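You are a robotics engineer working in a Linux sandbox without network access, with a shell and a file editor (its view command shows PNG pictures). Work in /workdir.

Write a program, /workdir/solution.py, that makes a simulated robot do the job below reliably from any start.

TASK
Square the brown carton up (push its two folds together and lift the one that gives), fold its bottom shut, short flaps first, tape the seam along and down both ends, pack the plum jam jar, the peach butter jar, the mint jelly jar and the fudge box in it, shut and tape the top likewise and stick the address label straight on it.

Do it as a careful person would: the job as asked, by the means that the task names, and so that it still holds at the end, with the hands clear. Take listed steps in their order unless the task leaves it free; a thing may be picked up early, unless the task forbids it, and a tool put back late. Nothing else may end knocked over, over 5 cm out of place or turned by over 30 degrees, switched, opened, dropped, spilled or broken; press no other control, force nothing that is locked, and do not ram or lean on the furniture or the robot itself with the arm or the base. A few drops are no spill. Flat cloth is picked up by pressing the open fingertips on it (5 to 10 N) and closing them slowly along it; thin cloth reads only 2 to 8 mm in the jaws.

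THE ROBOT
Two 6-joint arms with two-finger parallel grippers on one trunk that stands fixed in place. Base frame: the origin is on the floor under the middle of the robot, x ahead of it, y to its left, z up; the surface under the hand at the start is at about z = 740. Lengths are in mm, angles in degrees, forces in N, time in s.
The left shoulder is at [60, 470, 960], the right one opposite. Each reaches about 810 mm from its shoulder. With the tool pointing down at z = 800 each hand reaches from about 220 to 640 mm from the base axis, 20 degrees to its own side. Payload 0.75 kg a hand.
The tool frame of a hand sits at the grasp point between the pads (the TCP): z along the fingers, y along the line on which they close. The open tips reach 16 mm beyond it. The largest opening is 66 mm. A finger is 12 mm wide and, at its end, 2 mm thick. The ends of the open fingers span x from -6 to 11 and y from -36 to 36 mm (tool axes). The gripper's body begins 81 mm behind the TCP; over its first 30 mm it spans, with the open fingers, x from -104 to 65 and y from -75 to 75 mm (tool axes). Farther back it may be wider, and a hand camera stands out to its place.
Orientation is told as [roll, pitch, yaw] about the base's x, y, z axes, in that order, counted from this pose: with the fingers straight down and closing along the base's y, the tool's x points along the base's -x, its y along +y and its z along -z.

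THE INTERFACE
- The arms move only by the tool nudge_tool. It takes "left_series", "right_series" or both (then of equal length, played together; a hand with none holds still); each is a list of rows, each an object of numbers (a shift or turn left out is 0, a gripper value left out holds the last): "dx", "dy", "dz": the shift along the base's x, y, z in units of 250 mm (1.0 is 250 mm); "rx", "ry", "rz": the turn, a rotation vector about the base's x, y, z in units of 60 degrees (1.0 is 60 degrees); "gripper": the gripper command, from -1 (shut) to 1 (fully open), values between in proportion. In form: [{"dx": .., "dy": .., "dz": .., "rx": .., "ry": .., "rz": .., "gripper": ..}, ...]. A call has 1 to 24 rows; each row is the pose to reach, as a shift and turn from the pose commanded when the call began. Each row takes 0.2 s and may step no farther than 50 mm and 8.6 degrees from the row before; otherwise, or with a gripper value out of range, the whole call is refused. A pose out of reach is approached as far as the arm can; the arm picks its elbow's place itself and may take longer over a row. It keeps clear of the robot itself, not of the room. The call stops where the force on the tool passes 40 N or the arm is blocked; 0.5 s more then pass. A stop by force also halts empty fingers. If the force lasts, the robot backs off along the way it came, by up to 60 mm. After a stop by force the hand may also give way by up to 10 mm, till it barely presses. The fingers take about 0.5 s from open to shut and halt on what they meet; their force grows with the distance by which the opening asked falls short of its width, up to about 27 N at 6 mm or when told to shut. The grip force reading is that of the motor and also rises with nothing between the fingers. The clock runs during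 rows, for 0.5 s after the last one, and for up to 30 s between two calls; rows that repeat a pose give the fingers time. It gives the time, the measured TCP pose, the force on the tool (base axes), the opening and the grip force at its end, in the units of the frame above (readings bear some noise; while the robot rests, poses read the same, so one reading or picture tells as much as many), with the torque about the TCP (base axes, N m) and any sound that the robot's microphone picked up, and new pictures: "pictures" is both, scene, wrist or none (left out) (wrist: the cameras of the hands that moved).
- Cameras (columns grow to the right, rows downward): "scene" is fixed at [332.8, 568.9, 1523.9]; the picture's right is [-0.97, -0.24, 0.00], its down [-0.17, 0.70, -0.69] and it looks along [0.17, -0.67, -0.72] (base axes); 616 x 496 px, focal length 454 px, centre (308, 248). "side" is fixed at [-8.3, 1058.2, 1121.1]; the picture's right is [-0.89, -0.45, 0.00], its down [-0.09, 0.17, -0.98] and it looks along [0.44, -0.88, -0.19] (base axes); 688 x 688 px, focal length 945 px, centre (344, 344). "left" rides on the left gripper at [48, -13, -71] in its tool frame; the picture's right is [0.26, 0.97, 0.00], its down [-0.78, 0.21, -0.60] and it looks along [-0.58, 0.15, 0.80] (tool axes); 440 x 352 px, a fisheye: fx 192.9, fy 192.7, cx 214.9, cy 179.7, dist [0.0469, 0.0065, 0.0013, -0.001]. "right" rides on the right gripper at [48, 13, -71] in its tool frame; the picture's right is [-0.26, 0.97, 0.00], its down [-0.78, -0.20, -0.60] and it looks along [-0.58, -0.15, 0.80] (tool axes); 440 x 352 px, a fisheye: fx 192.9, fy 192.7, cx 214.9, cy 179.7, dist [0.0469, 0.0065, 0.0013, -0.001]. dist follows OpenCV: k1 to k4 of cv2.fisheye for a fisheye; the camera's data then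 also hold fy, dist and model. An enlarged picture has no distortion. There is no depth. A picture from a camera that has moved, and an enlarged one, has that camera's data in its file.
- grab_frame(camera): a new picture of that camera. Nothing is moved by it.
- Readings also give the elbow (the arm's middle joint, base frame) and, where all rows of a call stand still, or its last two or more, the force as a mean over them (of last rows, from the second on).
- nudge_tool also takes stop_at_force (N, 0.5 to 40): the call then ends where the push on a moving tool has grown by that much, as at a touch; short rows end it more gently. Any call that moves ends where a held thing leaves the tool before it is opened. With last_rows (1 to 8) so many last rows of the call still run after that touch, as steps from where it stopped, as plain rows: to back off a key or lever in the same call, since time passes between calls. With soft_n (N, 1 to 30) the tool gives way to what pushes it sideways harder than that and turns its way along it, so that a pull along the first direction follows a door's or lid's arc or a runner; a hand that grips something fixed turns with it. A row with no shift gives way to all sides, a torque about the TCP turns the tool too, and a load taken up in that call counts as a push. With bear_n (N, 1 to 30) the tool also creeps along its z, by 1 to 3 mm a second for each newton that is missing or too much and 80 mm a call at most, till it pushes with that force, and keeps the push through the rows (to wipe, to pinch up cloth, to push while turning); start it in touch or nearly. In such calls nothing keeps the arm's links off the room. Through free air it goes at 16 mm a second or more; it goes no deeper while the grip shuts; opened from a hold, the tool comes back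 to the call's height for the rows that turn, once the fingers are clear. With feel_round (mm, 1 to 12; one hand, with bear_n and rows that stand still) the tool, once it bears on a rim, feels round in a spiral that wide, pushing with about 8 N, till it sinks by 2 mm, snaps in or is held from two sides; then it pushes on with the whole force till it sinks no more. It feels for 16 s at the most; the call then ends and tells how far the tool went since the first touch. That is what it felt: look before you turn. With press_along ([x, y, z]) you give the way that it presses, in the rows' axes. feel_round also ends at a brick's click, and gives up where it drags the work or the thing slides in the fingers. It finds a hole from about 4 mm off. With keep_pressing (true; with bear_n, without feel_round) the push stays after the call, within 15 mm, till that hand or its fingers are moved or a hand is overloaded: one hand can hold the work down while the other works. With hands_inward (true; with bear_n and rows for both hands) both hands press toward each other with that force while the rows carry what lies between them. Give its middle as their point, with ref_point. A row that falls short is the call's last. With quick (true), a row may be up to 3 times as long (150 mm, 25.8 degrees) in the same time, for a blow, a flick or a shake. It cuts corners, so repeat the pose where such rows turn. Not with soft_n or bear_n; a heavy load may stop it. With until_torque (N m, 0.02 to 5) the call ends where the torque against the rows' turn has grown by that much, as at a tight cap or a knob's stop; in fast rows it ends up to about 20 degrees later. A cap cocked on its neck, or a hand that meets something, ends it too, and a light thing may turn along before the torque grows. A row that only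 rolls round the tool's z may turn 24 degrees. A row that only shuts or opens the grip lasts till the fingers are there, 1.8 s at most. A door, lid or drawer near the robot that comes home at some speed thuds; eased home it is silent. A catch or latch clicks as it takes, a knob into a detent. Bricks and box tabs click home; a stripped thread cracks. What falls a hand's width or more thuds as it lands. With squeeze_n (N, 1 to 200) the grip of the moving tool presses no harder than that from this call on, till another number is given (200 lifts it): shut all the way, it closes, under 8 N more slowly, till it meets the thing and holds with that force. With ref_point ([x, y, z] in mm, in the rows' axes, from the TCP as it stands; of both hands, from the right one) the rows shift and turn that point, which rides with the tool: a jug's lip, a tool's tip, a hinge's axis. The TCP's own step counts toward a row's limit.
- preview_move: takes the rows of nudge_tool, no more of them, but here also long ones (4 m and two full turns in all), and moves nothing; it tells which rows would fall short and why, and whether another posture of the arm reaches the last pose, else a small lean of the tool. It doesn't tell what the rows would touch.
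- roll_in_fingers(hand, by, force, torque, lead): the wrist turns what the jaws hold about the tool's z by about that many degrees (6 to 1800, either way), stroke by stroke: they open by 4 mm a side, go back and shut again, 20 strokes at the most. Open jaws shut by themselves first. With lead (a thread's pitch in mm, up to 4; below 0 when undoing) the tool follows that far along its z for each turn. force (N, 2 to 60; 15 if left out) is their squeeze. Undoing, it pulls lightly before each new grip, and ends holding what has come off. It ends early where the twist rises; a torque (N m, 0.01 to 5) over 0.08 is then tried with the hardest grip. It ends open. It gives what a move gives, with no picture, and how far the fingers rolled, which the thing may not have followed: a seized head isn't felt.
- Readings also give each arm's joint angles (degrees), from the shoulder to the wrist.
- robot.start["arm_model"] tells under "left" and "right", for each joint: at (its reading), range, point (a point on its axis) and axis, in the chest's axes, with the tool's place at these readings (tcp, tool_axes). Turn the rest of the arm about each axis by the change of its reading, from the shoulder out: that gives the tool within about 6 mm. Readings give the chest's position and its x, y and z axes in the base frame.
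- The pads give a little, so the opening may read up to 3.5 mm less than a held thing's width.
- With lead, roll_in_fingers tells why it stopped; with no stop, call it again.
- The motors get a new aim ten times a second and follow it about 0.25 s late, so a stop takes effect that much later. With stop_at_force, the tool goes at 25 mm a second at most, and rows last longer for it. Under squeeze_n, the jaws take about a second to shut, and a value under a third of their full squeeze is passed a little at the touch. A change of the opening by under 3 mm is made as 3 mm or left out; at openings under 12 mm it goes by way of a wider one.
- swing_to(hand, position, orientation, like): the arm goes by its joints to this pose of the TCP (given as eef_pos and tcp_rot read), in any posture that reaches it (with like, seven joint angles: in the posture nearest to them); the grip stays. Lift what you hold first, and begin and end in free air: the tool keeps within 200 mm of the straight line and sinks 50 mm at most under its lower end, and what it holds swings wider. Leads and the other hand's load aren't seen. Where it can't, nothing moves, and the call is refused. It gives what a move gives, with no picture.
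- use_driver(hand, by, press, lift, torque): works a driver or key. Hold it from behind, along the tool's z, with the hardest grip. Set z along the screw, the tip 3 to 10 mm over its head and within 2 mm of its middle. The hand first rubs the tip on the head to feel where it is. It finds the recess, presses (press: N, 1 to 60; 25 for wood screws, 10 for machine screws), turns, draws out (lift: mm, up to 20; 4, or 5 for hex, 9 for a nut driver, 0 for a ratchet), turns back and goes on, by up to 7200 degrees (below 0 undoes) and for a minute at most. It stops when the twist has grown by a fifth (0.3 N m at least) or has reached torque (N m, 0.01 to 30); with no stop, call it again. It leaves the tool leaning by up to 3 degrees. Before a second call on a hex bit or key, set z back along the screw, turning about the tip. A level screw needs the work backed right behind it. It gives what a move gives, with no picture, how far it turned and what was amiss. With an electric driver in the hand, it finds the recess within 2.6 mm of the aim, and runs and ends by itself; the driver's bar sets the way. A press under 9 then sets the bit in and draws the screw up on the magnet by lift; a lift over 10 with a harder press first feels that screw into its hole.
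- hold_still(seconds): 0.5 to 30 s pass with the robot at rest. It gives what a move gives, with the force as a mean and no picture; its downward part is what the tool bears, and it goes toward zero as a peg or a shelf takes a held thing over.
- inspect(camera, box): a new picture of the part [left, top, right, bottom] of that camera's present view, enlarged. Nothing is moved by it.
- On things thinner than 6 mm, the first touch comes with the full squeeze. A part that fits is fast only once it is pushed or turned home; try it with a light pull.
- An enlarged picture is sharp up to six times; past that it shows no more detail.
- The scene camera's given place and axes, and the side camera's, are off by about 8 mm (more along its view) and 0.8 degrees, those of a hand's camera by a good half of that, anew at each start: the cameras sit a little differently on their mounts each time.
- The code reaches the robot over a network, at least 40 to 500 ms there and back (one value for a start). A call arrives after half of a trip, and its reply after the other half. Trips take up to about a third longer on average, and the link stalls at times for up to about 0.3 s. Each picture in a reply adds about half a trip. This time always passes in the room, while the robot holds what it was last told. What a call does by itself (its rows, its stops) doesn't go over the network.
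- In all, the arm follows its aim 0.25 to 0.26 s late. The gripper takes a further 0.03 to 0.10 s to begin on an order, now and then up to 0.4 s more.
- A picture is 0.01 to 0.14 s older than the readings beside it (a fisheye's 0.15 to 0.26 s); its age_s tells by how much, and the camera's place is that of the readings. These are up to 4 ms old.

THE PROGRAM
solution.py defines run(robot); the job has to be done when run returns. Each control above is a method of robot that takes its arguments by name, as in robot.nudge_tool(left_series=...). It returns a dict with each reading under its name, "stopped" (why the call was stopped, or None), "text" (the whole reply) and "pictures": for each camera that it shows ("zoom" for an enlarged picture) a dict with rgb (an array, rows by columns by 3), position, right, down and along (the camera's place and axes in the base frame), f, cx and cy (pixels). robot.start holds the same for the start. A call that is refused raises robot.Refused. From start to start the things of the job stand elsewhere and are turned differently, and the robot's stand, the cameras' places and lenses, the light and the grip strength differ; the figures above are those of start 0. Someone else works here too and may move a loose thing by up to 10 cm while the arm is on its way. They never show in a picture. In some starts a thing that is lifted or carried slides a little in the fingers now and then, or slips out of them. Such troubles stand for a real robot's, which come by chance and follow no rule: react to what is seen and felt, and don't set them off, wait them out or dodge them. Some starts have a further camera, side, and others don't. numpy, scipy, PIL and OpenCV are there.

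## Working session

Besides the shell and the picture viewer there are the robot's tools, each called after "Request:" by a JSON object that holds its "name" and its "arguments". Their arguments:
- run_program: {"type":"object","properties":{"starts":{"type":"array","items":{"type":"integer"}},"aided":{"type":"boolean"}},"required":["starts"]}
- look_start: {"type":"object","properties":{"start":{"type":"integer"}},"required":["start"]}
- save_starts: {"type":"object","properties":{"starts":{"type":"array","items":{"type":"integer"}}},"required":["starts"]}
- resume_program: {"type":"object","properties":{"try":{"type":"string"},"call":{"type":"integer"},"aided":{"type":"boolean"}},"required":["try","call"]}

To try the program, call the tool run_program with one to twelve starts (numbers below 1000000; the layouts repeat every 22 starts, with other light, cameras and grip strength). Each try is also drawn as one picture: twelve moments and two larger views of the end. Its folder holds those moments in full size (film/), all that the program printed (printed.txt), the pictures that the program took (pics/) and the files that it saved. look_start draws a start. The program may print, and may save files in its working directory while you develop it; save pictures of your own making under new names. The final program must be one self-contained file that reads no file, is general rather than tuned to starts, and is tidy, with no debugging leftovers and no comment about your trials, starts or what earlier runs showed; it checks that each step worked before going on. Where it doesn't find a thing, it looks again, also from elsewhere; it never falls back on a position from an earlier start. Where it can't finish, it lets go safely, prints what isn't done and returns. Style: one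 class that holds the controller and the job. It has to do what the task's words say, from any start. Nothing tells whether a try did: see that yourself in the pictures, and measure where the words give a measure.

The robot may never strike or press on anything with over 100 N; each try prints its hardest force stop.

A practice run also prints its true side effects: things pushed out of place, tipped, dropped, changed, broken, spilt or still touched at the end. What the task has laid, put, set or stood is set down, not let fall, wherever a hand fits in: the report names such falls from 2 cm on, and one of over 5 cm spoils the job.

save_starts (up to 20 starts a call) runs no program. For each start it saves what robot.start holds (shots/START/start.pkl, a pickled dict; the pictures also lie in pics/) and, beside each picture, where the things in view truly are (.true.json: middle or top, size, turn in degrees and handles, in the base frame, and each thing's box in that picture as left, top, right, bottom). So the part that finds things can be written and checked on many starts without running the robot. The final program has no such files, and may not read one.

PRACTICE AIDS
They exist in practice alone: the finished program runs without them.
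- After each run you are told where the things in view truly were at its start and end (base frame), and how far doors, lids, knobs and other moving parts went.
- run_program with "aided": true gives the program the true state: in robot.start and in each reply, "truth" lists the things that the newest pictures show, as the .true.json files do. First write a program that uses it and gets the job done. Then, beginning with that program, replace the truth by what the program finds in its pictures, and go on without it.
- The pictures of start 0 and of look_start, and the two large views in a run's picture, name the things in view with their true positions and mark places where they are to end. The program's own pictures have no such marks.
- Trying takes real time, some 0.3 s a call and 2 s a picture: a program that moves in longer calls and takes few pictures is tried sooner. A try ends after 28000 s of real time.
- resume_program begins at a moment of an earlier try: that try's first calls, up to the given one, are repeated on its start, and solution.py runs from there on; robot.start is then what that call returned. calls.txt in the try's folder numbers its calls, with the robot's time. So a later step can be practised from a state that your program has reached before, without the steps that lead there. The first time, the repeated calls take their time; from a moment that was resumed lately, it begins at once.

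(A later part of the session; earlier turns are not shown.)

Request:
{"name": "run_program", "arguments": {"starts": [204,210,211,212,213,214,215,216,217,218], "aided": true}}

```text
start 204: the program ran to its end; ended at 955 s after 624 calls; force stops 0; side effects: parcel fudge was dropped, not set down; picture: runs/107_start204/film.png
truly, at the start (base frame, mm): brown carton middle [415.0, 132.0, 742.0], turned -90.0 degrees; plum jam jar middle [279.0, 447.0, 773.0], turned -25.0 degrees; brown carton inside top [373.0, 132.0, 816.0], turned -90.0 degrees; peach butter jar middle [630.0, 157.0, 773.0], turned 79.0 degrees; mint jelly jar middle [593.0, -56.0, 773.0], turned 69.0 degrees; fudge box middle [501.0, -423.0, 760.0], turned -166.0 degrees; address label middle [365.0, 430.0, 815.0], turned -90.0 degrees; brown carton back bottom flap middle [330.0, -12.0, 751.0], turned to 0.0 degrees (shut 90.0, open 0.0); brown carton back wall middle [415.0, -12.0, 751.0], turned to 178.0 degrees (shut 90.0, open 0.0); label feeder middle [391.0, 430.0, 777.0], turned -90.0 degrees; brown carton back top flap middle [500.0, -12.0, 751.0], turned to 0.0 degrees (shut 90.0, open 0.0); red tape gun middle [439.0, -213.0, 769.0], turned 6.0 degrees; brown carton front bottom flap middle [330.0, 132.0, 742.0], turned to 0.0 degrees (shut 90.0, open 0.0); brown carton left wall middle [415.0, 160.0, 748.0], turned to 2.0 degrees (shut 90.0, open 0.0); brown carton left bottom flap middle [334.0, 160.0, 748.0], turned to 0.0 degrees (shut 90.0, open 0.0); brown carton left top flap middle [496.0, 160.0, 748.0], turned to 0.0 degrees (shut 90.0, open 0.0)
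truly, at the end (base frame, mm): brown carton middle [377.0, -74.0, 790.0], turned 156.0 degrees; plum jam jar middle [341.0, -13.0, 780.0], turned 178.0 degrees; brown carton inside top [406.0, -6.0, 748.0], turned 156.0 degrees; peach butter jar middle [443.0, -60.0, 780.0], turned 171.0 degrees; mint jelly jar middle [364.0, 51.0, 780.0], turned 136.0 degrees; fudge box middle [375.0, -124.0, 762.0], turned -132.0 degrees; address label middle [365.0, 430.0, 815.0], turned -90.0 degrees; brown carton right top flap middle [311.0, 36.0, 871.0], turned to -0.0 degrees (shut 90.0, open 0.0); brown carton back top flap middle [432.0, 65.0, 875.0], turned to -1.1 degrees (shut 90.0, open 0.0); brown carton front top flap middle [377.0, -74.0, 875.0], turned to -0.3 degrees (shut 90.0, open 0.0); brown carton right wall middle [311.0, 36.0, 790.0], turned to 87.9 degrees (shut 90.0, open 0.0); brown carton back wall middle [432.0, 64.0, 790.0], turned to 92.1 degrees (shut 90.0, open 0.0); red tape gun middle [441.0, -210.0, 769.0], turned 3.0 degrees; brown carton left top flap middle [497.0, -45.0, 871.0], turned to 0.1 degrees (shut 90.0, open 0.0); label feeder middle [391.0, 430.0, 777.0], turned -90.0 degrees
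truly, parts that move: brown carton back bottom flap turns from 90 (shut) to 0 (open) degrees: 0 at the start, -0.1 to 90.3 on the way, 90.3 at the end; brown carton back wall turns from 90 (shut) to 0 (open) degrees: 178 at the start, 45 to 178 on the way, 92.1 at the end; brown carton back top flap turns from 90 (shut) to 0 (open) degrees: 0 at the start, -1.1 to 1.3 on the way, -1.1 at the end; brown carton front bottom flap turns from 90 (shut) to 0 (open) degrees: 0 at the start, 0 to 90.7 on the way, 90.4 at the end; brown carton left wall turns from 90 (shut) to 0 (open) degrees: 2 at the start, 2 to 135 on the way, 87.9 at the end; brown carton left bottom flap turns from 90 (shut) to 0 (open) degrees: 0 at the start, -0.4 to 165.2 on the way, 90.1 at the end; brown carton left top flap turns from 90 (shut) to 0 (open) degrees: 0 at the start, 0 to 0.1 on the way, 0.1 at the end; brown carton front top flap turns from 90 (shut) to 0 (open) degrees: 0 at the start, -0.3 to 1.3 on the way, -0.3 at the end
FAILED in fudge Unfinished('the fudge box was not found again')

start 210: the program ran to its end; ended at 808 s after 497 calls; force stops 4, the hardest at 40 N; side effects: parcel plum was dropped, not set down; picture: runs/107_start210/film.png
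truly, at the start (base frame, mm): brown carton middle [443.0, 7.0, 742.0], turned -71.0 degrees; plum jam jar middle [650.0, -94.0, 773.0], turned -150.0 degrees; brown carton inside top [404.0, -7.0, 816.0], turned -71.0 degrees; peach butter jar middle [694.0, 172.0, 773.0], turned -123.0 degrees; mint jelly jar middle [748.0, -460.0, 773.0], turned -147.0 degrees; fudge box middle [527.0, -538.0, 760.0], turned -96.0 degrees; address label middle [458.0, 337.0, 815.0], turned -96.0 degrees; brown carton back bottom flap middle [412.0, -158.0, 751.0], turned to 0.0 degrees (shut 90.0, open 0.0); brown carton left bottom flap middle [358.0, 6.0, 748.0], turned to 0.0 degrees (shut 90.0, open 0.0); brown carton left wall middle [434.0, 33.0, 748.0], turned to 2.0 degrees (shut 90.0, open 0.0); brown carton front bottom flap middle [363.0, -21.0, 742.0], turned to 0.0 degrees (shut 90.0, open 0.0); brown carton back wall middle [492.0, -129.0, 751.0], turned to 178.0 degrees (shut 90.0, open 0.0); brown carton left top flap middle [511.0, 60.0, 748.0], turned to 0.0 degrees (shut 90.0, open 0.0); brown carton front top flap middle [524.0, 36.0, 742.0], turned to 0.0 degrees (shut 90.0, open 0.0); label feeder middle [484.0, 335.0, 777.0], turned -96.0 degrees; red tape gun middle [489.0, -363.0, 769.0], turned 6.0 degrees
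truly, at the end (base frame, mm): brown carton middle [359.0, -122.0, 790.0], turned 140.0 degrees; plum jam jar middle [427.0, -40.0, 776.0], turned -75.0 degrees; brown carton inside top [407.0, -65.0, 748.0], turned 140.0 degrees; peach butter jar middle [694.0, 172.0, 773.0], turned -123.0 degrees; mint jelly jar middle [748.0, -460.0, 773.0], turned -147.0 degrees; fudge box middle [527.0, -538.0, 760.0], turned -96.0 degrees; address label middle [458.0, 337.0, 815.0], turned -96.0 degrees; brown carton back top flap middle [454.0, -6.0, 875.0], turned to -0.9 degrees (shut 90.0, open 0.0); brown carton front top flap middle [373.0, -105.0, 868.0], turned to 36.3 degrees (shut 90.0, open 0.0); brown carton left top flap middle [485.0, -129.0, 871.0], turned to 0.4 degrees (shut 90.0, open 0.0); brown carton right top flap middle [327.0, 1.0, 871.0], turned to -1.5 degrees (shut 90.0, open 0.0); brown carton back wall middle [453.0, -7.0, 790.0], turned to 90.6 degrees (shut 90.0, open 0.0); brown carton left wall middle [485.0, -129.0, 790.0], turned to 89.4 degrees (shut 90.0, open 0.0); brown carton right wall middle [328.0, 1.0, 790.0], turned to 89.4 degrees (shut 90.0, open 0.0); brown carton left bottom flap middle [456.0, -106.0, 749.0], turned to 94.9 degrees (shut 90.0, open 0.0); brown carton front bottom flap middle [383.0, -94.0, 742.0], turned to 90.6 degrees (shut 90.0, open 0.0)
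truly, parts that move: brown carton back bottom flap turns from 90 (shut) to 0 (open) degrees: 0 at the start, 0 to 90.5 on the way, 90 at the end; brown carton left bottom flap turns from 90 (shut) to 0 (open) degrees: 0 at the start, 0 to 159.3 on the way, 94.9 at the end; brown carton left wall turns from 90 (shut) to 0 (open) degrees: 2 at the start, 2 to 135 on the way, 89.4 at the end; brown carton front bottom flap turns from 90 (shut) to 0 (open) degrees: 0 at the start, 0 to 90.8 on the way, 90.6 at the end; brown carton back wall turns from 90 (shut) to 0 (open) degrees: 178 at the start, 45 to 178 on the way, 90.6 at the end; brown carton left top flap turns from 90 (shut) to 0 (open) degrees: 0 at the start, 0 to 0.4 on the way, 0.4 at the end; brown carton front top flap turns from 90 (shut) to 0 (open) degrees: 0 at the start, -0.6 to 65.5 on the way, 36.3 at the end; brown carton back top flap turns from 90 (shut) to 0 (open) degrees: 0 at the start, -9.1 to 2.3 on the way, -0.9 at the end
FAILED in plum Unfinished('stopped in row 7 (left hand): the force on the tool passed its limit at 40 N (the readings are from after th

start 211: the program ran to its end; ended at 810 s after 439 calls; force stops 0; side effects: parcel plum was dropped, not set down; picture: runs/107_start211/film.png
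truly, at the start (base frame, mm): brown carton middle [501.0, 161.0, 742.0], turned -92.0 degrees; plum jam jar middle [507.0, 366.0, 773.0], turned -42.0 degrees; brown carton inside top [459.0, 162.0, 816.0], turned -92.0 degrees; peach butter jar middle [634.0, 317.0, 773.0], turned -69.0 degrees; mint jelly jar middle [664.0, -345.0, 773.0], turned -157.0 degrees; fudge box middle [563.0, -383.0, 760.0], turned 175.0 degrees; address label middle [365.0, 430.0, 815.0], turned -90.0 degrees; brown carton back bottom flap middle [412.0, 19.0, 751.0], turned to 0.0 degrees (shut 90.0, open 0.0); brown carton back wall middle [497.0, 16.0, 751.0], turned to 178.0 degrees (shut 90.0, open 0.0); red tape gun middle [439.0, -213.0, 769.0], turned 6.0 degrees; brown carton front bottom flap middle [416.0, 163.0, 742.0], turned to 0.0 degrees (shut 90.0, open 0.0); brown carton left bottom flap middle [421.0, 191.0, 748.0], turned to 0.0 degrees (shut 90.0, open 0.0); brown carton back top flap middle [582.0, 13.0, 751.0], turned to 0.0 degrees (shut 90.0, open 0.0); label feeder middle [391.0, 430.0, 777.0], turned -90.0 degrees; brown carton left wall middle [502.0, 188.0, 748.0], turned to 2.0 degrees (shut 90.0, open 0.0); brown carton front top flap middle [586.0, 158.0, 742.0], turned to 0.0 degrees (shut 90.0, open 0.0)
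truly, at the end (base frame, mm): 
truly, parts that move: brown carton back bottom flap turns from 90 (shut) to 0 (open) degrees: 0 at the start, -0.2 to 90.8 on the way, 90.8 at the end; brown carton back wall turns from 90 (shut) to 0 (open) degrees: 178 at the start, 45 to 178 on the way, 90.2 at the end; brown carton front bottom flap turns from 90 (shut) to 0 (open) degrees: 0 at the start, 0 to 91.2 on the way, 91 at the end; brown carton left bottom flap turns from 90 (shut) to 0 (open) degrees: 0 at the start, -0.2 to 164.9 on the way, 100 at the end; brown carton back top flap turns from 90 (shut) to 0 (open) degrees: 0 at the start, -0.2 to 2.1 on the way, 1.4 at the end; brown carton left wall turns from 90 (shut) to 0 (open) degrees: 2 at the start, 2 to 135 on the way, 89.8 at the end; brown carton front top flap turns from 90 (shut) to 0 (open) degrees: 0 at the start, -0.1 to 2.1 on the way, -0.1 at the end; brown carton left top flap turns from 90 (shut) to 0 (open) degrees: 0 at the start, 0 to 0.1 on the way, 0.1 at the end
FAILED in plum Unfinished('the plum jam jar was not found again')

start 212: the program ran to its end; ended at 923 s after 669 calls; force stops 0; side effects: none; picture: runs/107_start212/film.png
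truly, at the start (base frame, mm): brown carton middle [386.0, 21.0, 742.0], turned 20.0 degrees; plum jam jar middle [642.0, 171.0, 773.0], turned -117.0 degrees; brown carton inside top [400.0, -19.0, 816.0], turned 20.0 degrees; peach butter jar middle [588.0, 284.0, 773.0], turned 141.0 degrees; mint jelly jar middle [664.0, -423.0, 773.0], turned -89.0 degrees; fudge box middle [474.0, -163.0, 760.0], turned 59.0 degrees; address label middle [354.0, 247.0, 815.0], turned -72.0 degrees; label feeder middle [379.0, 255.0, 777.0], turned -72.0 degrees; brown carton left top flap middle [332.0, 88.0, 748.0], turned to 0.0 degrees (shut 90.0, open 0.0); brown carton front top flap middle [357.0, 101.0, 742.0], turned to 0.0 degrees (shut 90.0, open 0.0); brown carton left bottom flap middle [387.0, -65.0, 748.0], turned to 0.0 degrees (shut 90.0, open 0.0); brown carton left wall middle [360.0, 11.0, 748.0], turned to 2.0 degrees (shut 90.0, open 0.0); brown carton back top flap middle [493.0, 150.0, 751.0], turned to 0.0 degrees (shut 90.0, open 0.0); brown carton front bottom flap middle [415.0, -59.0, 742.0], turned to 0.0 degrees (shut 90.0, open 0.0); brown carton right top flap middle [521.0, 155.0, 744.0], turned to -0.0 degrees (shut 90.0, open 0.0); brown carton back wall middle [522.0, 70.0, 751.0], turned to 178.0 degrees (shut 90.0, open 0.0)
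truly, at the end (base frame, mm): brown carton middle [379.0, -96.0, 790.0], turned 156.0 degrees; plum jam jar middle [339.0, -42.0, 780.0], turned 97.0 degrees; brown carton inside top [409.0, -29.0, 748.0], turned 156.0 degrees; peach butter jar middle [402.0, -64.0, 778.0], turned 47.0 degrees; mint jelly jar middle [664.0, -423.0, 773.0], turned -89.0 degrees; fudge box middle [605.0, -537.0, 760.0], turned 15.0 degrees; address label middle [354.0, 247.0, 815.0], turned -72.0 degrees; brown carton back top flap middle [433.0, 41.0, 875.0], turned to 0.8 degrees (shut 90.0, open 0.0); brown carton right top flap middle [313.0, 14.0, 871.0], turned to 0.0 degrees (shut 90.0, open 0.0); brown carton front top flap middle [378.0, -97.0, 875.0], turned to -0.8 degrees (shut 90.0, open 0.0); brown carton left top flap middle [499.0, -68.0, 871.0], turned to 0.2 degrees (shut 90.0, open 0.0); brown carton back wall middle [433.0, 42.0, 790.0], turned to 92.6 degrees (shut 90.0, open 0.0); brown carton right wall middle [313.0, 14.0, 790.0], turned to 87.4 degrees (shut 90.0, open 0.0); brown carton left wall middle [499.0, -68.0, 790.0], turned to 87.4 degrees (shut 90.0, open 0.0); brown carton right bottom flap middle [347.0, 1.0, 746.0], turned to 89.7 degrees (shut 90.0, open 0.0); brown carton back bottom flap middle [418.0, 8.0, 742.0], turned to 90.0 degrees (shut 90.0, open 0.0)
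truly, parts that move: brown carton left top flap turns from 90 (shut) to 0 (open) degrees: 0 at the start, 0 to 0.4 on the way, 0.2 at the end; brown carton front top flap turns from 90 (shut) to 0 (open) degrees: 0 at the start, -0.9 to 1.1 on the way, -0.8 at the end; brown carton left bottom flap turns from 90 (shut) to 0 (open) degrees: 0 at the start, -0.1 to 171.2 on the way, 89.7 at the end; brown carton left wall turns from 90 (shut) to 0 (open) degrees: 2 at the start, 2 to 135 on the way, 87.4 at the end; brown carton back top flap turns from 90 (shut) to 0 (open) degrees: 0 at the start, -0.1 to 2 on the way, 0.8 at the end; brown carton front bottom flap turns from 90 (shut) to 0 (open) degrees: 0 at the start, 0 to 90.6 on the way, 89.9 at the end; brown carton right top flap turns from 90 (shut) to 0 (open) degrees: -0 at the start, -0.1 to -0 on the way, 0 at the end; brown carton back wall turns from 90 (shut) to 0 (open) degrees: 178 at the start, 45 to 178 on the way, 92.6 at the end
FAILED in peach Unfinished('a pose was out of reach')

start 213: the program ran to its end; ended at 1244 s after 798 calls; force stops 0; side effects: parcel fudge was dropped, not set down; picture: runs/107_start213/film.png
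truly, at the start (base frame, mm): brown carton middle [475.0, -2.0, 742.0], turned -109.0 degrees; plum jam jar middle [561.0, 210.0, 773.0], turned 69.0 degrees; brown carton inside top [435.0, 12.0, 816.0], turned -109.0 degrees; peach butter jar middle [651.0, -87.0, 773.0], turned -65.0 degrees; mint jelly jar middle [329.0, -549.0, 773.0], turned -86.0 degrees; fudge box middle [643.0, -213.0, 760.0], turned 41.0 degrees; address label middle [326.0, 241.0, 815.0], turned -86.0 degrees; label feeder middle [352.0, 243.0, 777.0], turned -86.0 degrees; brown carton left bottom flap middle [407.0, 50.0, 748.0], turned to 0.0 degrees (shut 90.0, open 0.0); brown carton front bottom flap middle [394.0, 25.0, 742.0], turned to 0.0 degrees (shut 90.0, open 0.0); brown carton left wall middle [484.0, 25.0, 748.0], turned to 2.0 degrees (shut 90.0, open 0.0); brown carton right bottom flap middle [343.0, -139.0, 744.0], turned to -0.0 degrees (shut 90.0, open 0.0); brown carton back bottom flap middle [348.0, -112.0, 751.0], turned to 0.0 degrees (shut 90.0, open 0.0); brown carton back wall middle [429.0, -139.0, 751.0], turned to 178.0 degrees (shut 90.0, open 0.0); brown carton back top flap middle [510.0, -166.0, 751.0], turned to 0.0 degrees (shut 90.0, open 0.0); brown carton left top flap middle [561.0, -1.0, 748.0], turned to 0.0 degrees (shut 90.0, open 0.0)
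truly, at the end (base frame, mm): brown carton middle [377.0, -97.0, 790.0], turned 156.0 degrees; plum jam jar middle [348.0, -44.0, 780.0], turned -96.0 degrees; brown carton inside top [408.0, -29.0, 748.0], turned 156.0 degrees; peach butter jar middle [370.0, 31.0, 780.0], turned -59.0 degrees; mint jelly jar middle [476.0, -19.0, 780.0], turned -120.0 degrees; fudge box middle [525.0, -231.0, 760.0], turned 53.0 degrees; address label middle [327.0, 242.0, 815.0], turned -85.0 degrees; red tape gun middle [441.0, -404.0, 769.0], turned 12.0 degrees; brown carton right top flap middle [314.0, 13.0, 871.0], turned to -0.4 degrees (shut 90.0, open 0.0); brown carton back top flap middle [438.0, 40.0, 875.0], turned to -1.2 degrees (shut 90.0, open 0.0); label feeder middle [353.0, 244.0, 777.0], turned -85.0 degrees; brown carton front top flap middle [378.0, -96.0, 875.0], turned to 1.4 degrees (shut 90.0, open 0.0); brown carton right wall middle [315.0, 13.0, 790.0], turned to 89.4 degrees (shut 90.0, open 0.0); brown carton back wall middle [438.0, 39.0, 790.0], turned to 90.6 degrees (shut 90.0, open 0.0); brown carton left top flap middle [500.0, -71.0, 871.0], turned to 0.1 degrees (shut 90.0, open 0.0); brown carton right bottom flap middle [348.0, -2.0, 746.0], turned to 90.0 degrees (shut 90.0, open 0.0)
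truly, parts that move: brown carton left bottom flap turns from 90 (shut) to 0 (open) degrees: 0 at the start, 0 to 167.6 on the way, 90 at the end; brown carton front bottom flap turns from 90 (shut) to 0 (open) degrees: 0 at the start, 0 to 91.2 on the way, 90.3 at the end; brown carton left wall turns from 90 (shut) to 0 (open) degrees: 2 at the start, 2 to 135 on the way, 89.4 at the end; brown carton right bottom flap turns from 90 (shut) to 0 (open) degrees: -0 at the start, -2.7 to 166.2 on the way, 90 at the end; brown carton back bottom flap turns from 90 (shut) to 0 (open) degrees: 0 at the start, -0.1 to 90.7 on the way, 90 at the end; brown carton back wall turns from 90 (shut) to 0 (open) degrees: 178 at the start, 45 to 178 on the way, 90.6 at the end; brown carton back top flap turns from 90 (shut) to 0 (open) degrees: 0 at the start, -2.8 to 3.4 on the way, -1.2 at the end; brown carton left top flap turns from 90 (shut) to 0 (open) degrees: 0 at the start, 0 to 0.1 on the way, 0.1 at the end
FAILED in fudge Unfinished('the fudge box was not found again')

start 214: the program ran to its end; ended at 1446 s after 872 calls; force stops 0; side effects: parcel peach was dropped, not set down; parcel fudge was dropped, not set down; parcel gun was dropped, not set down; parcel plum was dropped, not set down; picture: runs/107_start214/film.png
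truly, at the start (base frame, mm): brown carton middle [395.0, 25.0, 742.0], turned -91.0 degrees; plum jam jar middle [688.0, 231.0, 773.0], turned -163.0 degrees; brown carton inside top [353.0, 26.0, 816.0], turned -91.0 degrees; peach butter jar middle [439.0, 236.0, 773.0], turned -159.0 degrees; mint jelly jar middle [648.0, -356.0, 773.0], turned 7.0 degrees; fudge box middle [615.0, -144.0, 760.0], turned -161.0 degrees; address label middle [492.0, 388.0, 815.0], turned -77.0 degrees; label feeder middle [518.0, 394.0, 777.0], turned -77.0 degrees; brown carton back bottom flap middle [307.0, -118.0, 751.0], turned to 0.0 degrees (shut 90.0, open 0.0); brown carton back wall middle [392.0, -120.0, 751.0], turned to 178.0 degrees (shut 90.0, open 0.0); brown carton right bottom flap middle [310.0, -146.0, 744.0], turned to -0.0 degrees (shut 90.0, open 0.0); brown carton right wall middle [391.0, -147.0, 744.0], turned to 2.0 degrees (shut 90.0, open 0.0); brown carton back top flap middle [477.0, -121.0, 751.0], turned to 0.0 degrees (shut 90.0, open 0.0); brown carton front bottom flap middle [310.0, 27.0, 742.0], turned to 0.0 degrees (shut 90.0, open 0.0); brown carton right top flap middle [472.0, -149.0, 744.0], turned to -0.0 degrees (shut 90.0, open 0.0); brown carton left wall middle [395.0, 53.0, 748.0], turned to 2.0 degrees (shut 90.0, open 0.0)
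truly, at the end (base frame, mm): brown carton middle [372.0, -72.0, 790.0], turned 152.0 degrees; plum jam jar middle [336.0, -14.0, 780.0], turned -13.0 degrees; brown carton inside top [406.0, -7.0, 748.0], turned 152.0 degrees; peach butter jar middle [442.0, -65.0, 780.0], turned 178.0 degrees; mint jelly jar middle [370.0, 56.0, 780.0], turned 19.0 degrees; fudge box middle [419.0, 12.0, 765.0], turned -118.0 degrees; address label middle [420.0, 20.0, 840.0], turned -117.0 degrees; brown carton right top flap middle [348.0, 25.0, 834.0], turned to 89.8 degrees (shut 90.0, open 0.0); brown carton front top flap middle [389.0, -40.0, 838.0], turned to 90.1 degrees (shut 90.0, open 0.0); brown carton back top flap middle [421.0, 28.0, 838.0], turned to 89.9 degrees (shut 90.0, open 0.0); brown carton right wall middle [315.0, 41.0, 790.0], turned to 88.7 degrees (shut 90.0, open 0.0); brown carton left top flap middle [462.0, -36.0, 834.0], turned to 89.8 degrees (shut 90.0, open 0.0); brown carton back wall middle [438.0, 61.0, 790.0], turned to 91.4 degrees (shut 90.0, open 0.0); brown carton left wall middle [495.0, -53.0, 790.0], turned to 88.7 degrees (shut 90.0, open 0.0); brown carton front bottom flap middle [389.0, -40.0, 742.0], turned to 90.0 degrees (shut 90.0, open 0.0); brown carton back bottom flap middle [421.0, 28.0, 742.0], turned to 90.0 degrees (shut 90.0, open 0.0)
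truly, parts that move: brown carton back bottom flap turns from 90 (shut) to 0 (open) degrees: 0 at the start, -0.2 to 90.7 on the way, 90 at the end; brown carton back wall turns from 90 (shut) to 0 (open) degrees: 178 at the start, 45 to 178 on the way, 91.4 at the end; brown carton right bottom flap turns from 90 (shut) to 0 (open) degrees: -0 at the start, -1.3 to 165.6 on the way, 89.7 at the end; brown carton right wall turns from 90 (shut) to 0 (open) degrees: 2 at the start, 2 to 135 on the way, 88.7 at the end; brown carton back top flap turns from 90 (shut) to 0 (open) degrees: 0 at the start, -1.5 to 90.4 on the way, 89.9 at the end; brown carton front bottom flap turns from 90 (shut) to 0 (open) degrees: 0 at the start, 0 to 90.9 on the way, 90 at the end; brown carton right top flap turns from 90 (shut) to 0 (open) degrees: -0 at the start, -2.8 to 93.5 on the way, 89.8 at the end; brown carton left wall turns from 90 (shut) to 0 (open) degrees: 2 at the start, 2 to 135 on the way, 88.7 at the end
through label 1445

start 215: the program ran to its end; ended at 951 s after 598 calls; force stops 1, the hardest at 49 N; side effects: parcel plum was dropped, not set down; picture: runs/107_start215/film.png
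truly, at the start (base frame, mm): brown carton middle [416.0, -11.0, 742.0], turned -99.0 degrees; plum jam jar middle [640.0, 378.0, 773.0], turned 106.0 degrees; brown carton inside top [374.0, -4.0, 816.0], turned -99.0 degrees; peach butter jar middle [503.0, 162.0, 773.0], turned 83.0 degrees; mint jelly jar middle [651.0, -199.0, 773.0], turned 123.0 degrees; fudge box middle [685.0, -422.0, 760.0], turned 43.0 degrees; address label middle [403.0, 290.0, 815.0], turned -95.0 degrees; label feeder middle [429.0, 288.0, 777.0], turned -95.0 degrees; brown carton left bottom flap middle [340.0, 29.0, 748.0], turned to 0.0 degrees (shut 90.0, open 0.0); brown carton front bottom flap middle [332.0, 3.0, 742.0], turned to 0.0 degrees (shut 90.0, open 0.0); brown carton left wall middle [420.0, 16.0, 748.0], turned to 2.0 degrees (shut 90.0, open 0.0); brown carton left top flap middle [500.0, 3.0, 748.0], turned to 0.0 degrees (shut 90.0, open 0.0); brown carton front top flap middle [499.0, -25.0, 742.0], turned to 0.0 degrees (shut 90.0, open 0.0); red tape gun middle [439.0, -363.0, 769.0], turned 6.0 degrees; brown carton back bottom flap middle [308.0, -140.0, 751.0], turned to 0.0 degrees (shut 90.0, open 0.0); brown carton back wall middle [392.0, -154.0, 751.0], turned to 178.0 degrees (shut 90.0, open 0.0)
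truly, at the end (base frame, mm): brown carton middle [336.0, -116.0, 790.0], turned 140.0 degrees; plum jam jar middle [417.0, 66.0, 766.0], turned -1.0 degrees; brown carton inside top [384.0, -60.0, 748.0], turned 140.0 degrees; peach butter jar middle [580.0, 277.0, 773.0], turned -171.0 degrees; mint jelly jar middle [651.0, -199.0, 773.0], turned 123.0 degrees; fudge box middle [685.0, -422.0, 760.0], turned 43.0 degrees; address label middle [410.0, 299.0, 815.0], turned -87.0 degrees; label feeder middle [436.0, 301.0, 777.0], turned -87.0 degrees
truly, parts that move: brown carton left bottom flap turns from 90 (shut) to 0 (open) degrees: 0 at the start, -0.9 to 172 on the way, 105.7 at the end; brown carton front bottom flap turns from 90 (shut) to 0 (open) degrees: 0 at the start, 0 to 91.3 on the way, 91.1 at the end; brown carton left wall turns from 90 (shut) to 0 (open) degrees: 2 at the start, 2 to 135 on the way, 89 at the end; brown carton left top flap turns from 90 (shut) to 0 (open) degrees: 0 at the start, 0 to 0.2 on the way, 0.2 at the end; brown carton front top flap turns from 90 (shut) to 0 (open) degrees: 0 at the start, 0 to 1.9 on the way, 0 at the end; brown carton back bottom flap turns from 90 (shut) to 0 (open) degrees: 0 at the start, -0.1 to 90.8 on the way, 90.8 at the end; brown carton back wall turns from 90 (shut) to 0 (open) degrees: 178 at the start, 45 to 178 on the way, 91 at the end; brown carton right top flap turns from 90 (shut) to 0 (open) degrees: -0 at the start, -0 to -0 on the way, 0 at the end
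FAILED in plum Unfinished('the plum jam jar was not found again')

start 216: the program ran to its end; ended at 700 s after 511 calls; force stops 3, the hardest at 40 N; side effects: parcel peach was dropped, not set down; picture: runs/107_start216/film.png
truly, at the start (base frame, mm): brown carton middle [369.0, -97.0, 742.0], turned -62.0 degrees; plum jam jar middle [616.0, -104.0, 773.0], turned -114.0 degrees; brown carton inside top [332.0, -117.0, 816.0], turned -62.0 degrees; peach butter jar middle [512.0, 355.0, 773.0], turned 9.0 degrees; mint jelly jar middle [433.0, -595.0, 773.0], turned 84.0 degrees; fudge box middle [649.0, -278.0, 760.0], turned 35.0 degrees; address label middle [453.0, 209.0, 815.0], turned -119.0 degrees; label feeder middle [476.0, 196.0, 777.0], turned -119.0 degrees; brown carton left top flap middle [428.0, -35.0, 748.0], turned to 0.0 degrees (shut 90.0, open 0.0); brown carton left wall middle [356.0, -73.0, 748.0], turned to 2.0 degrees (shut 90.0, open 0.0); brown carton back bottom flap middle [363.0, -265.0, 751.0], turned to 0.0 degrees (shut 90.0, open 0.0); brown carton front top flap middle [444.0, -57.0, 742.0], turned to 0.0 degrees (shut 90.0, open 0.0); brown carton back wall middle [438.0, -225.0, 751.0], turned to 178.0 degrees (shut 90.0, open 0.0); red tape gun middle [439.0, -413.0, 769.0], turned 6.0 degrees; brown carton left bottom flap middle [285.0, -111.0, 748.0], turned to 0.0 degrees (shut 90.0, open 0.0); brown carton back top flap middle [513.0, -185.0, 751.0], turned to 0.0 degrees (shut 90.0, open 0.0)
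truly, at the end (base frame, mm): brown carton middle [380.0, -112.0, 790.0], turned 158.0 degrees; plum jam jar middle [363.0, 20.0, 780.0], turned -64.0 degrees; brown carton inside top [409.0, -43.0, 748.0], turned 158.0 degrees; peach butter jar middle [411.0, -29.0, 777.0], turned -107.0 degrees; mint jelly jar middle [433.0, -595.0, 773.0], turned 84.0 degrees; fudge box middle [649.0, -278.0, 760.0], turned 35.0 degrees; address label middle [453.0, 217.0, 815.0], turned -124.0 degrees; brown carton back top flap middle [434.0, 27.0, 875.0], turned to 0.5 degrees (shut 90.0, open 0.0); brown carton front top flap middle [380.0, -112.0, 875.0], turned to 0.3 degrees (shut 90.0, open 0.0); brown carton right top flap middle [313.0, -4.0, 871.0], turned to -0.0 degrees (shut 90.0, open 0.0); brown carton left top flap middle [501.0, -81.0, 871.0], turned to 0.1 degrees (shut 90.0, open 0.0); brown carton back wall middle [434.0, 27.0, 790.0], turned to 91.6 degrees (shut 90.0, open 0.0); brown carton right wall middle [313.0, -4.0, 790.0], turned to 88.4 degrees (shut 90.0, open 0.0); brown carton left wall middle [501.0, -81.0, 790.0], turned to 88.4 degrees (shut 90.0, open 0.0); label feeder middle [475.0, 203.0, 777.0], turned -124.0 degrees; brown carton back bottom flap middle [420.0, -7.0, 742.0], turned to 90.0 degrees (shut 90.0, open 0.0)
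truly, parts that move: brown carton left top flap turns from 90 (shut) to 0 (open) degrees: 0 at the start, 0 to 0.1 on the way, 0.1 at the end; brown carton left wall turns from 90 (shut) to 0 (open) degrees: 2 at the start, 2 to 135 on the way, 88.4 at the end; brown carton back bottom flap turns from 90 (shut) to 0 (open) degrees: 0 at the start, -0.1 to 90.5 on the way, 90 at the end; brown carton front top flap turns from 90 (shut) to 0 (open) degrees: 0 at the start, 0 to 2.4 on the way, 0.3 at the end; brown carton back wall turns from 90 (shut) to 0 (open) degrees: 178 at the start, 45 to 178 on the way, 91.6 at the end; brown carton left bottom flap turns from 90 (shut) to 0 (open) degrees: 0 at the start, 0 to 163.8 on the way, 93.5 at the end; brown carton back top flap turns from 90 (shut) to 0 (open) degrees: 0 at the start, -0.1 to 3.8 on the way, 0.5 at the end; brown carton front bottom flap turns from 90 (shut) to 0 (open) degrees: 0 at the start, 0 to 91 on the way, 90.3 at the end
FAILED in peach Unfinished('a pose was out of reach')

start 217: the program ran to its end; ended at 1003 s after 614 calls; force stops 2, the hardest at 51 N; side effects: parcel peach was dropped, not set down; picture: runs/107_start217/film.png
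truly, at the start (base frame, mm): brown carton middle [401.0, 107.0, 742.0], turned -75.0 degrees; plum jam jar middle [608.0, 142.0, 773.0], turned 15.0 degrees; brown carton inside top [361.0, 96.0, 816.0], turned -75.0 degrees; peach butter jar middle [497.0, 286.0, 773.0], turned -42.0 degrees; mint jelly jar middle [686.0, -239.0, 773.0], turned 56.0 degrees; fudge box middle [423.0, -390.0, 760.0], turned 13.0 degrees; address label middle [453.0, 482.0, 815.0], turned -127.0 degrees; brown carton left wall middle [394.0, 134.0, 748.0], turned to 2.0 degrees (shut 90.0, open 0.0); brown carton left top flap middle [473.0, 155.0, 748.0], turned to 0.0 degrees (shut 90.0, open 0.0); brown carton left bottom flap middle [316.0, 113.0, 748.0], turned to 0.0 degrees (shut 90.0, open 0.0); brown carton front top flap middle [484.0, 129.0, 742.0], turned to 0.0 degrees (shut 90.0, open 0.0); brown carton front bottom flap middle [319.0, 85.0, 742.0], turned to 0.0 degrees (shut 90.0, open 0.0); brown carton back bottom flap middle [357.0, -55.0, 751.0], turned to 0.0 degrees (shut 90.0, open 0.0); label feeder middle [473.0, 466.0, 777.0], turned -127.0 degrees; brown carton back wall middle [439.0, -33.0, 751.0], turned to 178.0 degrees (shut 90.0, open 0.0); red tape gun middle [439.0, -213.0, 769.0], turned 6.0 degrees
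truly, at the end (base frame, mm): brown carton middle [406.0, -31.0, 790.0], turned 127.0 degrees; plum jam jar middle [398.0, 56.0, 781.0], turned -172.0 degrees; brown carton inside top [465.0, 14.0, 748.0], turned 127.0 degrees; peach butter jar middle [444.0, -5.0, 771.0], turned 74.0 degrees; mint jelly jar middle [686.0, -239.0, 773.0], turned 56.0 degrees; fudge box middle [423.0, -390.0, 760.0], turned 13.0 degrees; address label middle [453.0, 482.0, 815.0], turned -127.0 degrees; brown carton right top flap middle [402.0, 97.0, 872.0], turned to 0.0 degrees (shut 90.0, open 0.0); brown carton front top flap middle [391.0, -42.0, 870.0], turned to -28.2 degrees (shut 90.0, open 0.0); brown carton back top flap middle [498.0, 44.0, 862.0], turned to 52.2 degrees (shut 90.0, open 0.0); brown carton right wall middle [403.0, 97.0, 790.0], turned to 87.9 degrees (shut 90.0, open 0.0); brown carton left top flap middle [524.0, -66.0, 872.0], turned to 0.1 degrees (shut 90.0, open 0.0); brown carton back wall middle [522.0, 62.0, 791.0], turned to 92.1 degrees (shut 90.0, open 0.0); brown carton right bottom flap middle [426.0, 69.0, 746.0], turned to 89.8 degrees (shut 90.0, open 0.0); brown carton front bottom flap middle [435.0, -9.0, 742.0], turned to 89.5 degrees (shut 90.0, open 0.0); brown carton left wall middle [525.0, -66.0, 790.0], turned to 87.9 degrees (shut 90.0, open 0.0)
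truly, parts that move: brown carton left wall turns from 90 (shut) to 0 (open) degrees: 2 at the start, 2 to 135 on the way, 87.9 at the end; brown carton left top flap turns from 90 (shut) to 0 (open) degrees: 0 at the start, 0 to 0.2 on the way, 0.1 at the end; brown carton left bottom flap turns from 90 (shut) to 0 (open) degrees: 0 at the start, -0.3 to 172 on the way, 89.8 at the end; brown carton front top flap turns from 90 (shut) to 0 (open) degrees: 0 at the start, -55.6 to 2 on the way, -28.2 at the end; brown carton front bottom flap turns from 90 (shut) to 0 (open) degrees: 0 at the start, 0 to 90.9 on the way, 89.5 at the end; brown carton back bottom flap turns from 90 (shut) to 0 (open) degrees: 0 at the start, -0.8 to 90.8 on the way, 90.2 at the end; brown carton back wall turns from 90 (shut) to 0 (open) degrees: 178 at the start, 45 to 178 on the way, 92.1 at the end; brown carton back top flap turns from 90 (shut) to 0 (open) degrees: 0 at the start, -0.5 to 89.6 on the way, 52.2 at the end
FAILED in peach Unfinished('a pose was out of reach')

start 218: the program ran to its end; ended at 902 s after 585 calls; force stops 0; side effects: parcel plum was dropped, not set down; picture: runs/107_start218/film.png
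truly, at the start (base frame, mm): brown carton middle [451.0, 50.0, 742.0], turned -91.0 degrees; plum jam jar middle [598.0, 195.0, 773.0], turned -175.0 degrees; brown carton inside top [409.0, 50.0, 816.0], turned -91.0 degrees; peach butter jar middle [598.0, 282.0, 773.0], turned 41.0 degrees; mint jelly jar middle [662.0, -90.0, 773.0], turned 76.0 degrees; fudge box middle [493.0, -469.0, 760.0], turned 102.0 degrees; address label middle [423.0, 294.0, 815.0], turned -85.0 degrees; label feeder middle [449.0, 296.0, 777.0], turned -85.0 degrees; brown carton back bottom flap middle [365.0, -94.0, 751.0], turned to 0.0 degrees (shut 90.0, open 0.0); brown carton back wall middle [450.0, -95.0, 751.0], turned to 178.0 degrees (shut 90.0, open 0.0); red tape gun middle [439.0, -263.0, 769.0], turned 6.0 degrees; brown carton front bottom flap middle [366.0, 50.0, 742.0], turned to 0.0 degrees (shut 90.0, open 0.0); brown carton left wall middle [451.0, 77.0, 748.0], turned to 2.0 degrees (shut 90.0, open 0.0); brown carton left bottom flap middle [370.0, 78.0, 748.0], turned to 0.0 degrees (shut 90.0, open 0.0); brown carton back top flap middle [535.0, -96.0, 751.0], turned to 0.0 degrees (shut 90.0, open 0.0); brown carton left top flap middle [533.0, 77.0, 748.0], turned to 0.0 degrees (shut 90.0, open 0.0)
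truly, at the end (base frame, mm): brown carton middle [385.0, -76.0, 790.0], turned 157.0 degrees; plum jam jar middle [447.0, 14.0, 774.0], turned -77.0 degrees; brown carton inside top [413.0, -7.0, 748.0], turned 157.0 degrees; peach butter jar middle [598.0, 282.0, 773.0], turned 41.0 degrees; mint jelly jar middle [662.0, -90.0, 773.0], turned 76.0 degrees; fudge box middle [493.0, -469.0, 760.0], turned 102.0 degrees; address label middle [423.0, 294.0, 815.0], turned -85.0 degrees; brown carton front top flap middle [384.0, -76.0, 875.0], turned to -0.4 degrees (shut 90.0, open 0.0); label feeder middle [449.0, 296.0, 777.0], turned -85.0 degrees; brown carton right top flap middle [319.0, 32.0, 871.0], turned to 0.0 degrees (shut 90.0, open 0.0); brown carton left top flap middle [507.0, -46.0, 871.0], turned to 0.1 degrees (shut 90.0, open 0.0); brown carton back top flap middle [440.0, 61.0, 875.0], turned to 1.4 degrees (shut 90.0, open 0.0); red tape gun middle [437.0, -308.0, 769.0], turned 2.0 degrees; brown carton right wall middle [319.0, 33.0, 790.0], turned to 89.5 degrees (shut 90.0, open 0.0); brown carton left wall middle [507.0, -46.0, 790.0], turned to 89.5 degrees (shut 90.0, open 0.0)
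truly, parts that move: brown carton back bottom flap turns from 90 (shut) to 0 (open) degrees: 0 at the start, 0 to 90.5 on the way, 90.5 at the end; brown carton back wall turns from 90 (shut) to 0 (open) degrees: 178 at the start, 45 to 178 on the way, 90.5 at the end; brown carton front bottom flap turns from 90 (shut) to 0 (open) degrees: 0 at the start, 0 to 90.8 on the way, 90.5 at the end; brown carton left wall turns from 90 (shut) to 0 (open) degrees: 2 at the start, 2 to 135 on the way, 89.5 at the end; brown carton left bottom flap turns from 90 (shut) to 0 (open) degrees: 0 at the start, -0.6 to 153.2 on the way, 91 at the end; brown carton back top flap turns from 90 (shut) to 0 (open) degrees: 0 at the start, -0.1 to 1.5 on the way, 1.4 at the end; brown carton left top flap turns from 90 (shut) to 0 (open) degrees: 0 at the start, 0 to 0.1 on the way, 0.1 at the end; brown carton front top flap turns from 90 (shut) to 0 (open) degrees: 0 at the start, -0.4 to 2.5 on the way, -0.4 at the end
FAILED in plum Unfinished('the plum jam jar was not found again')
```

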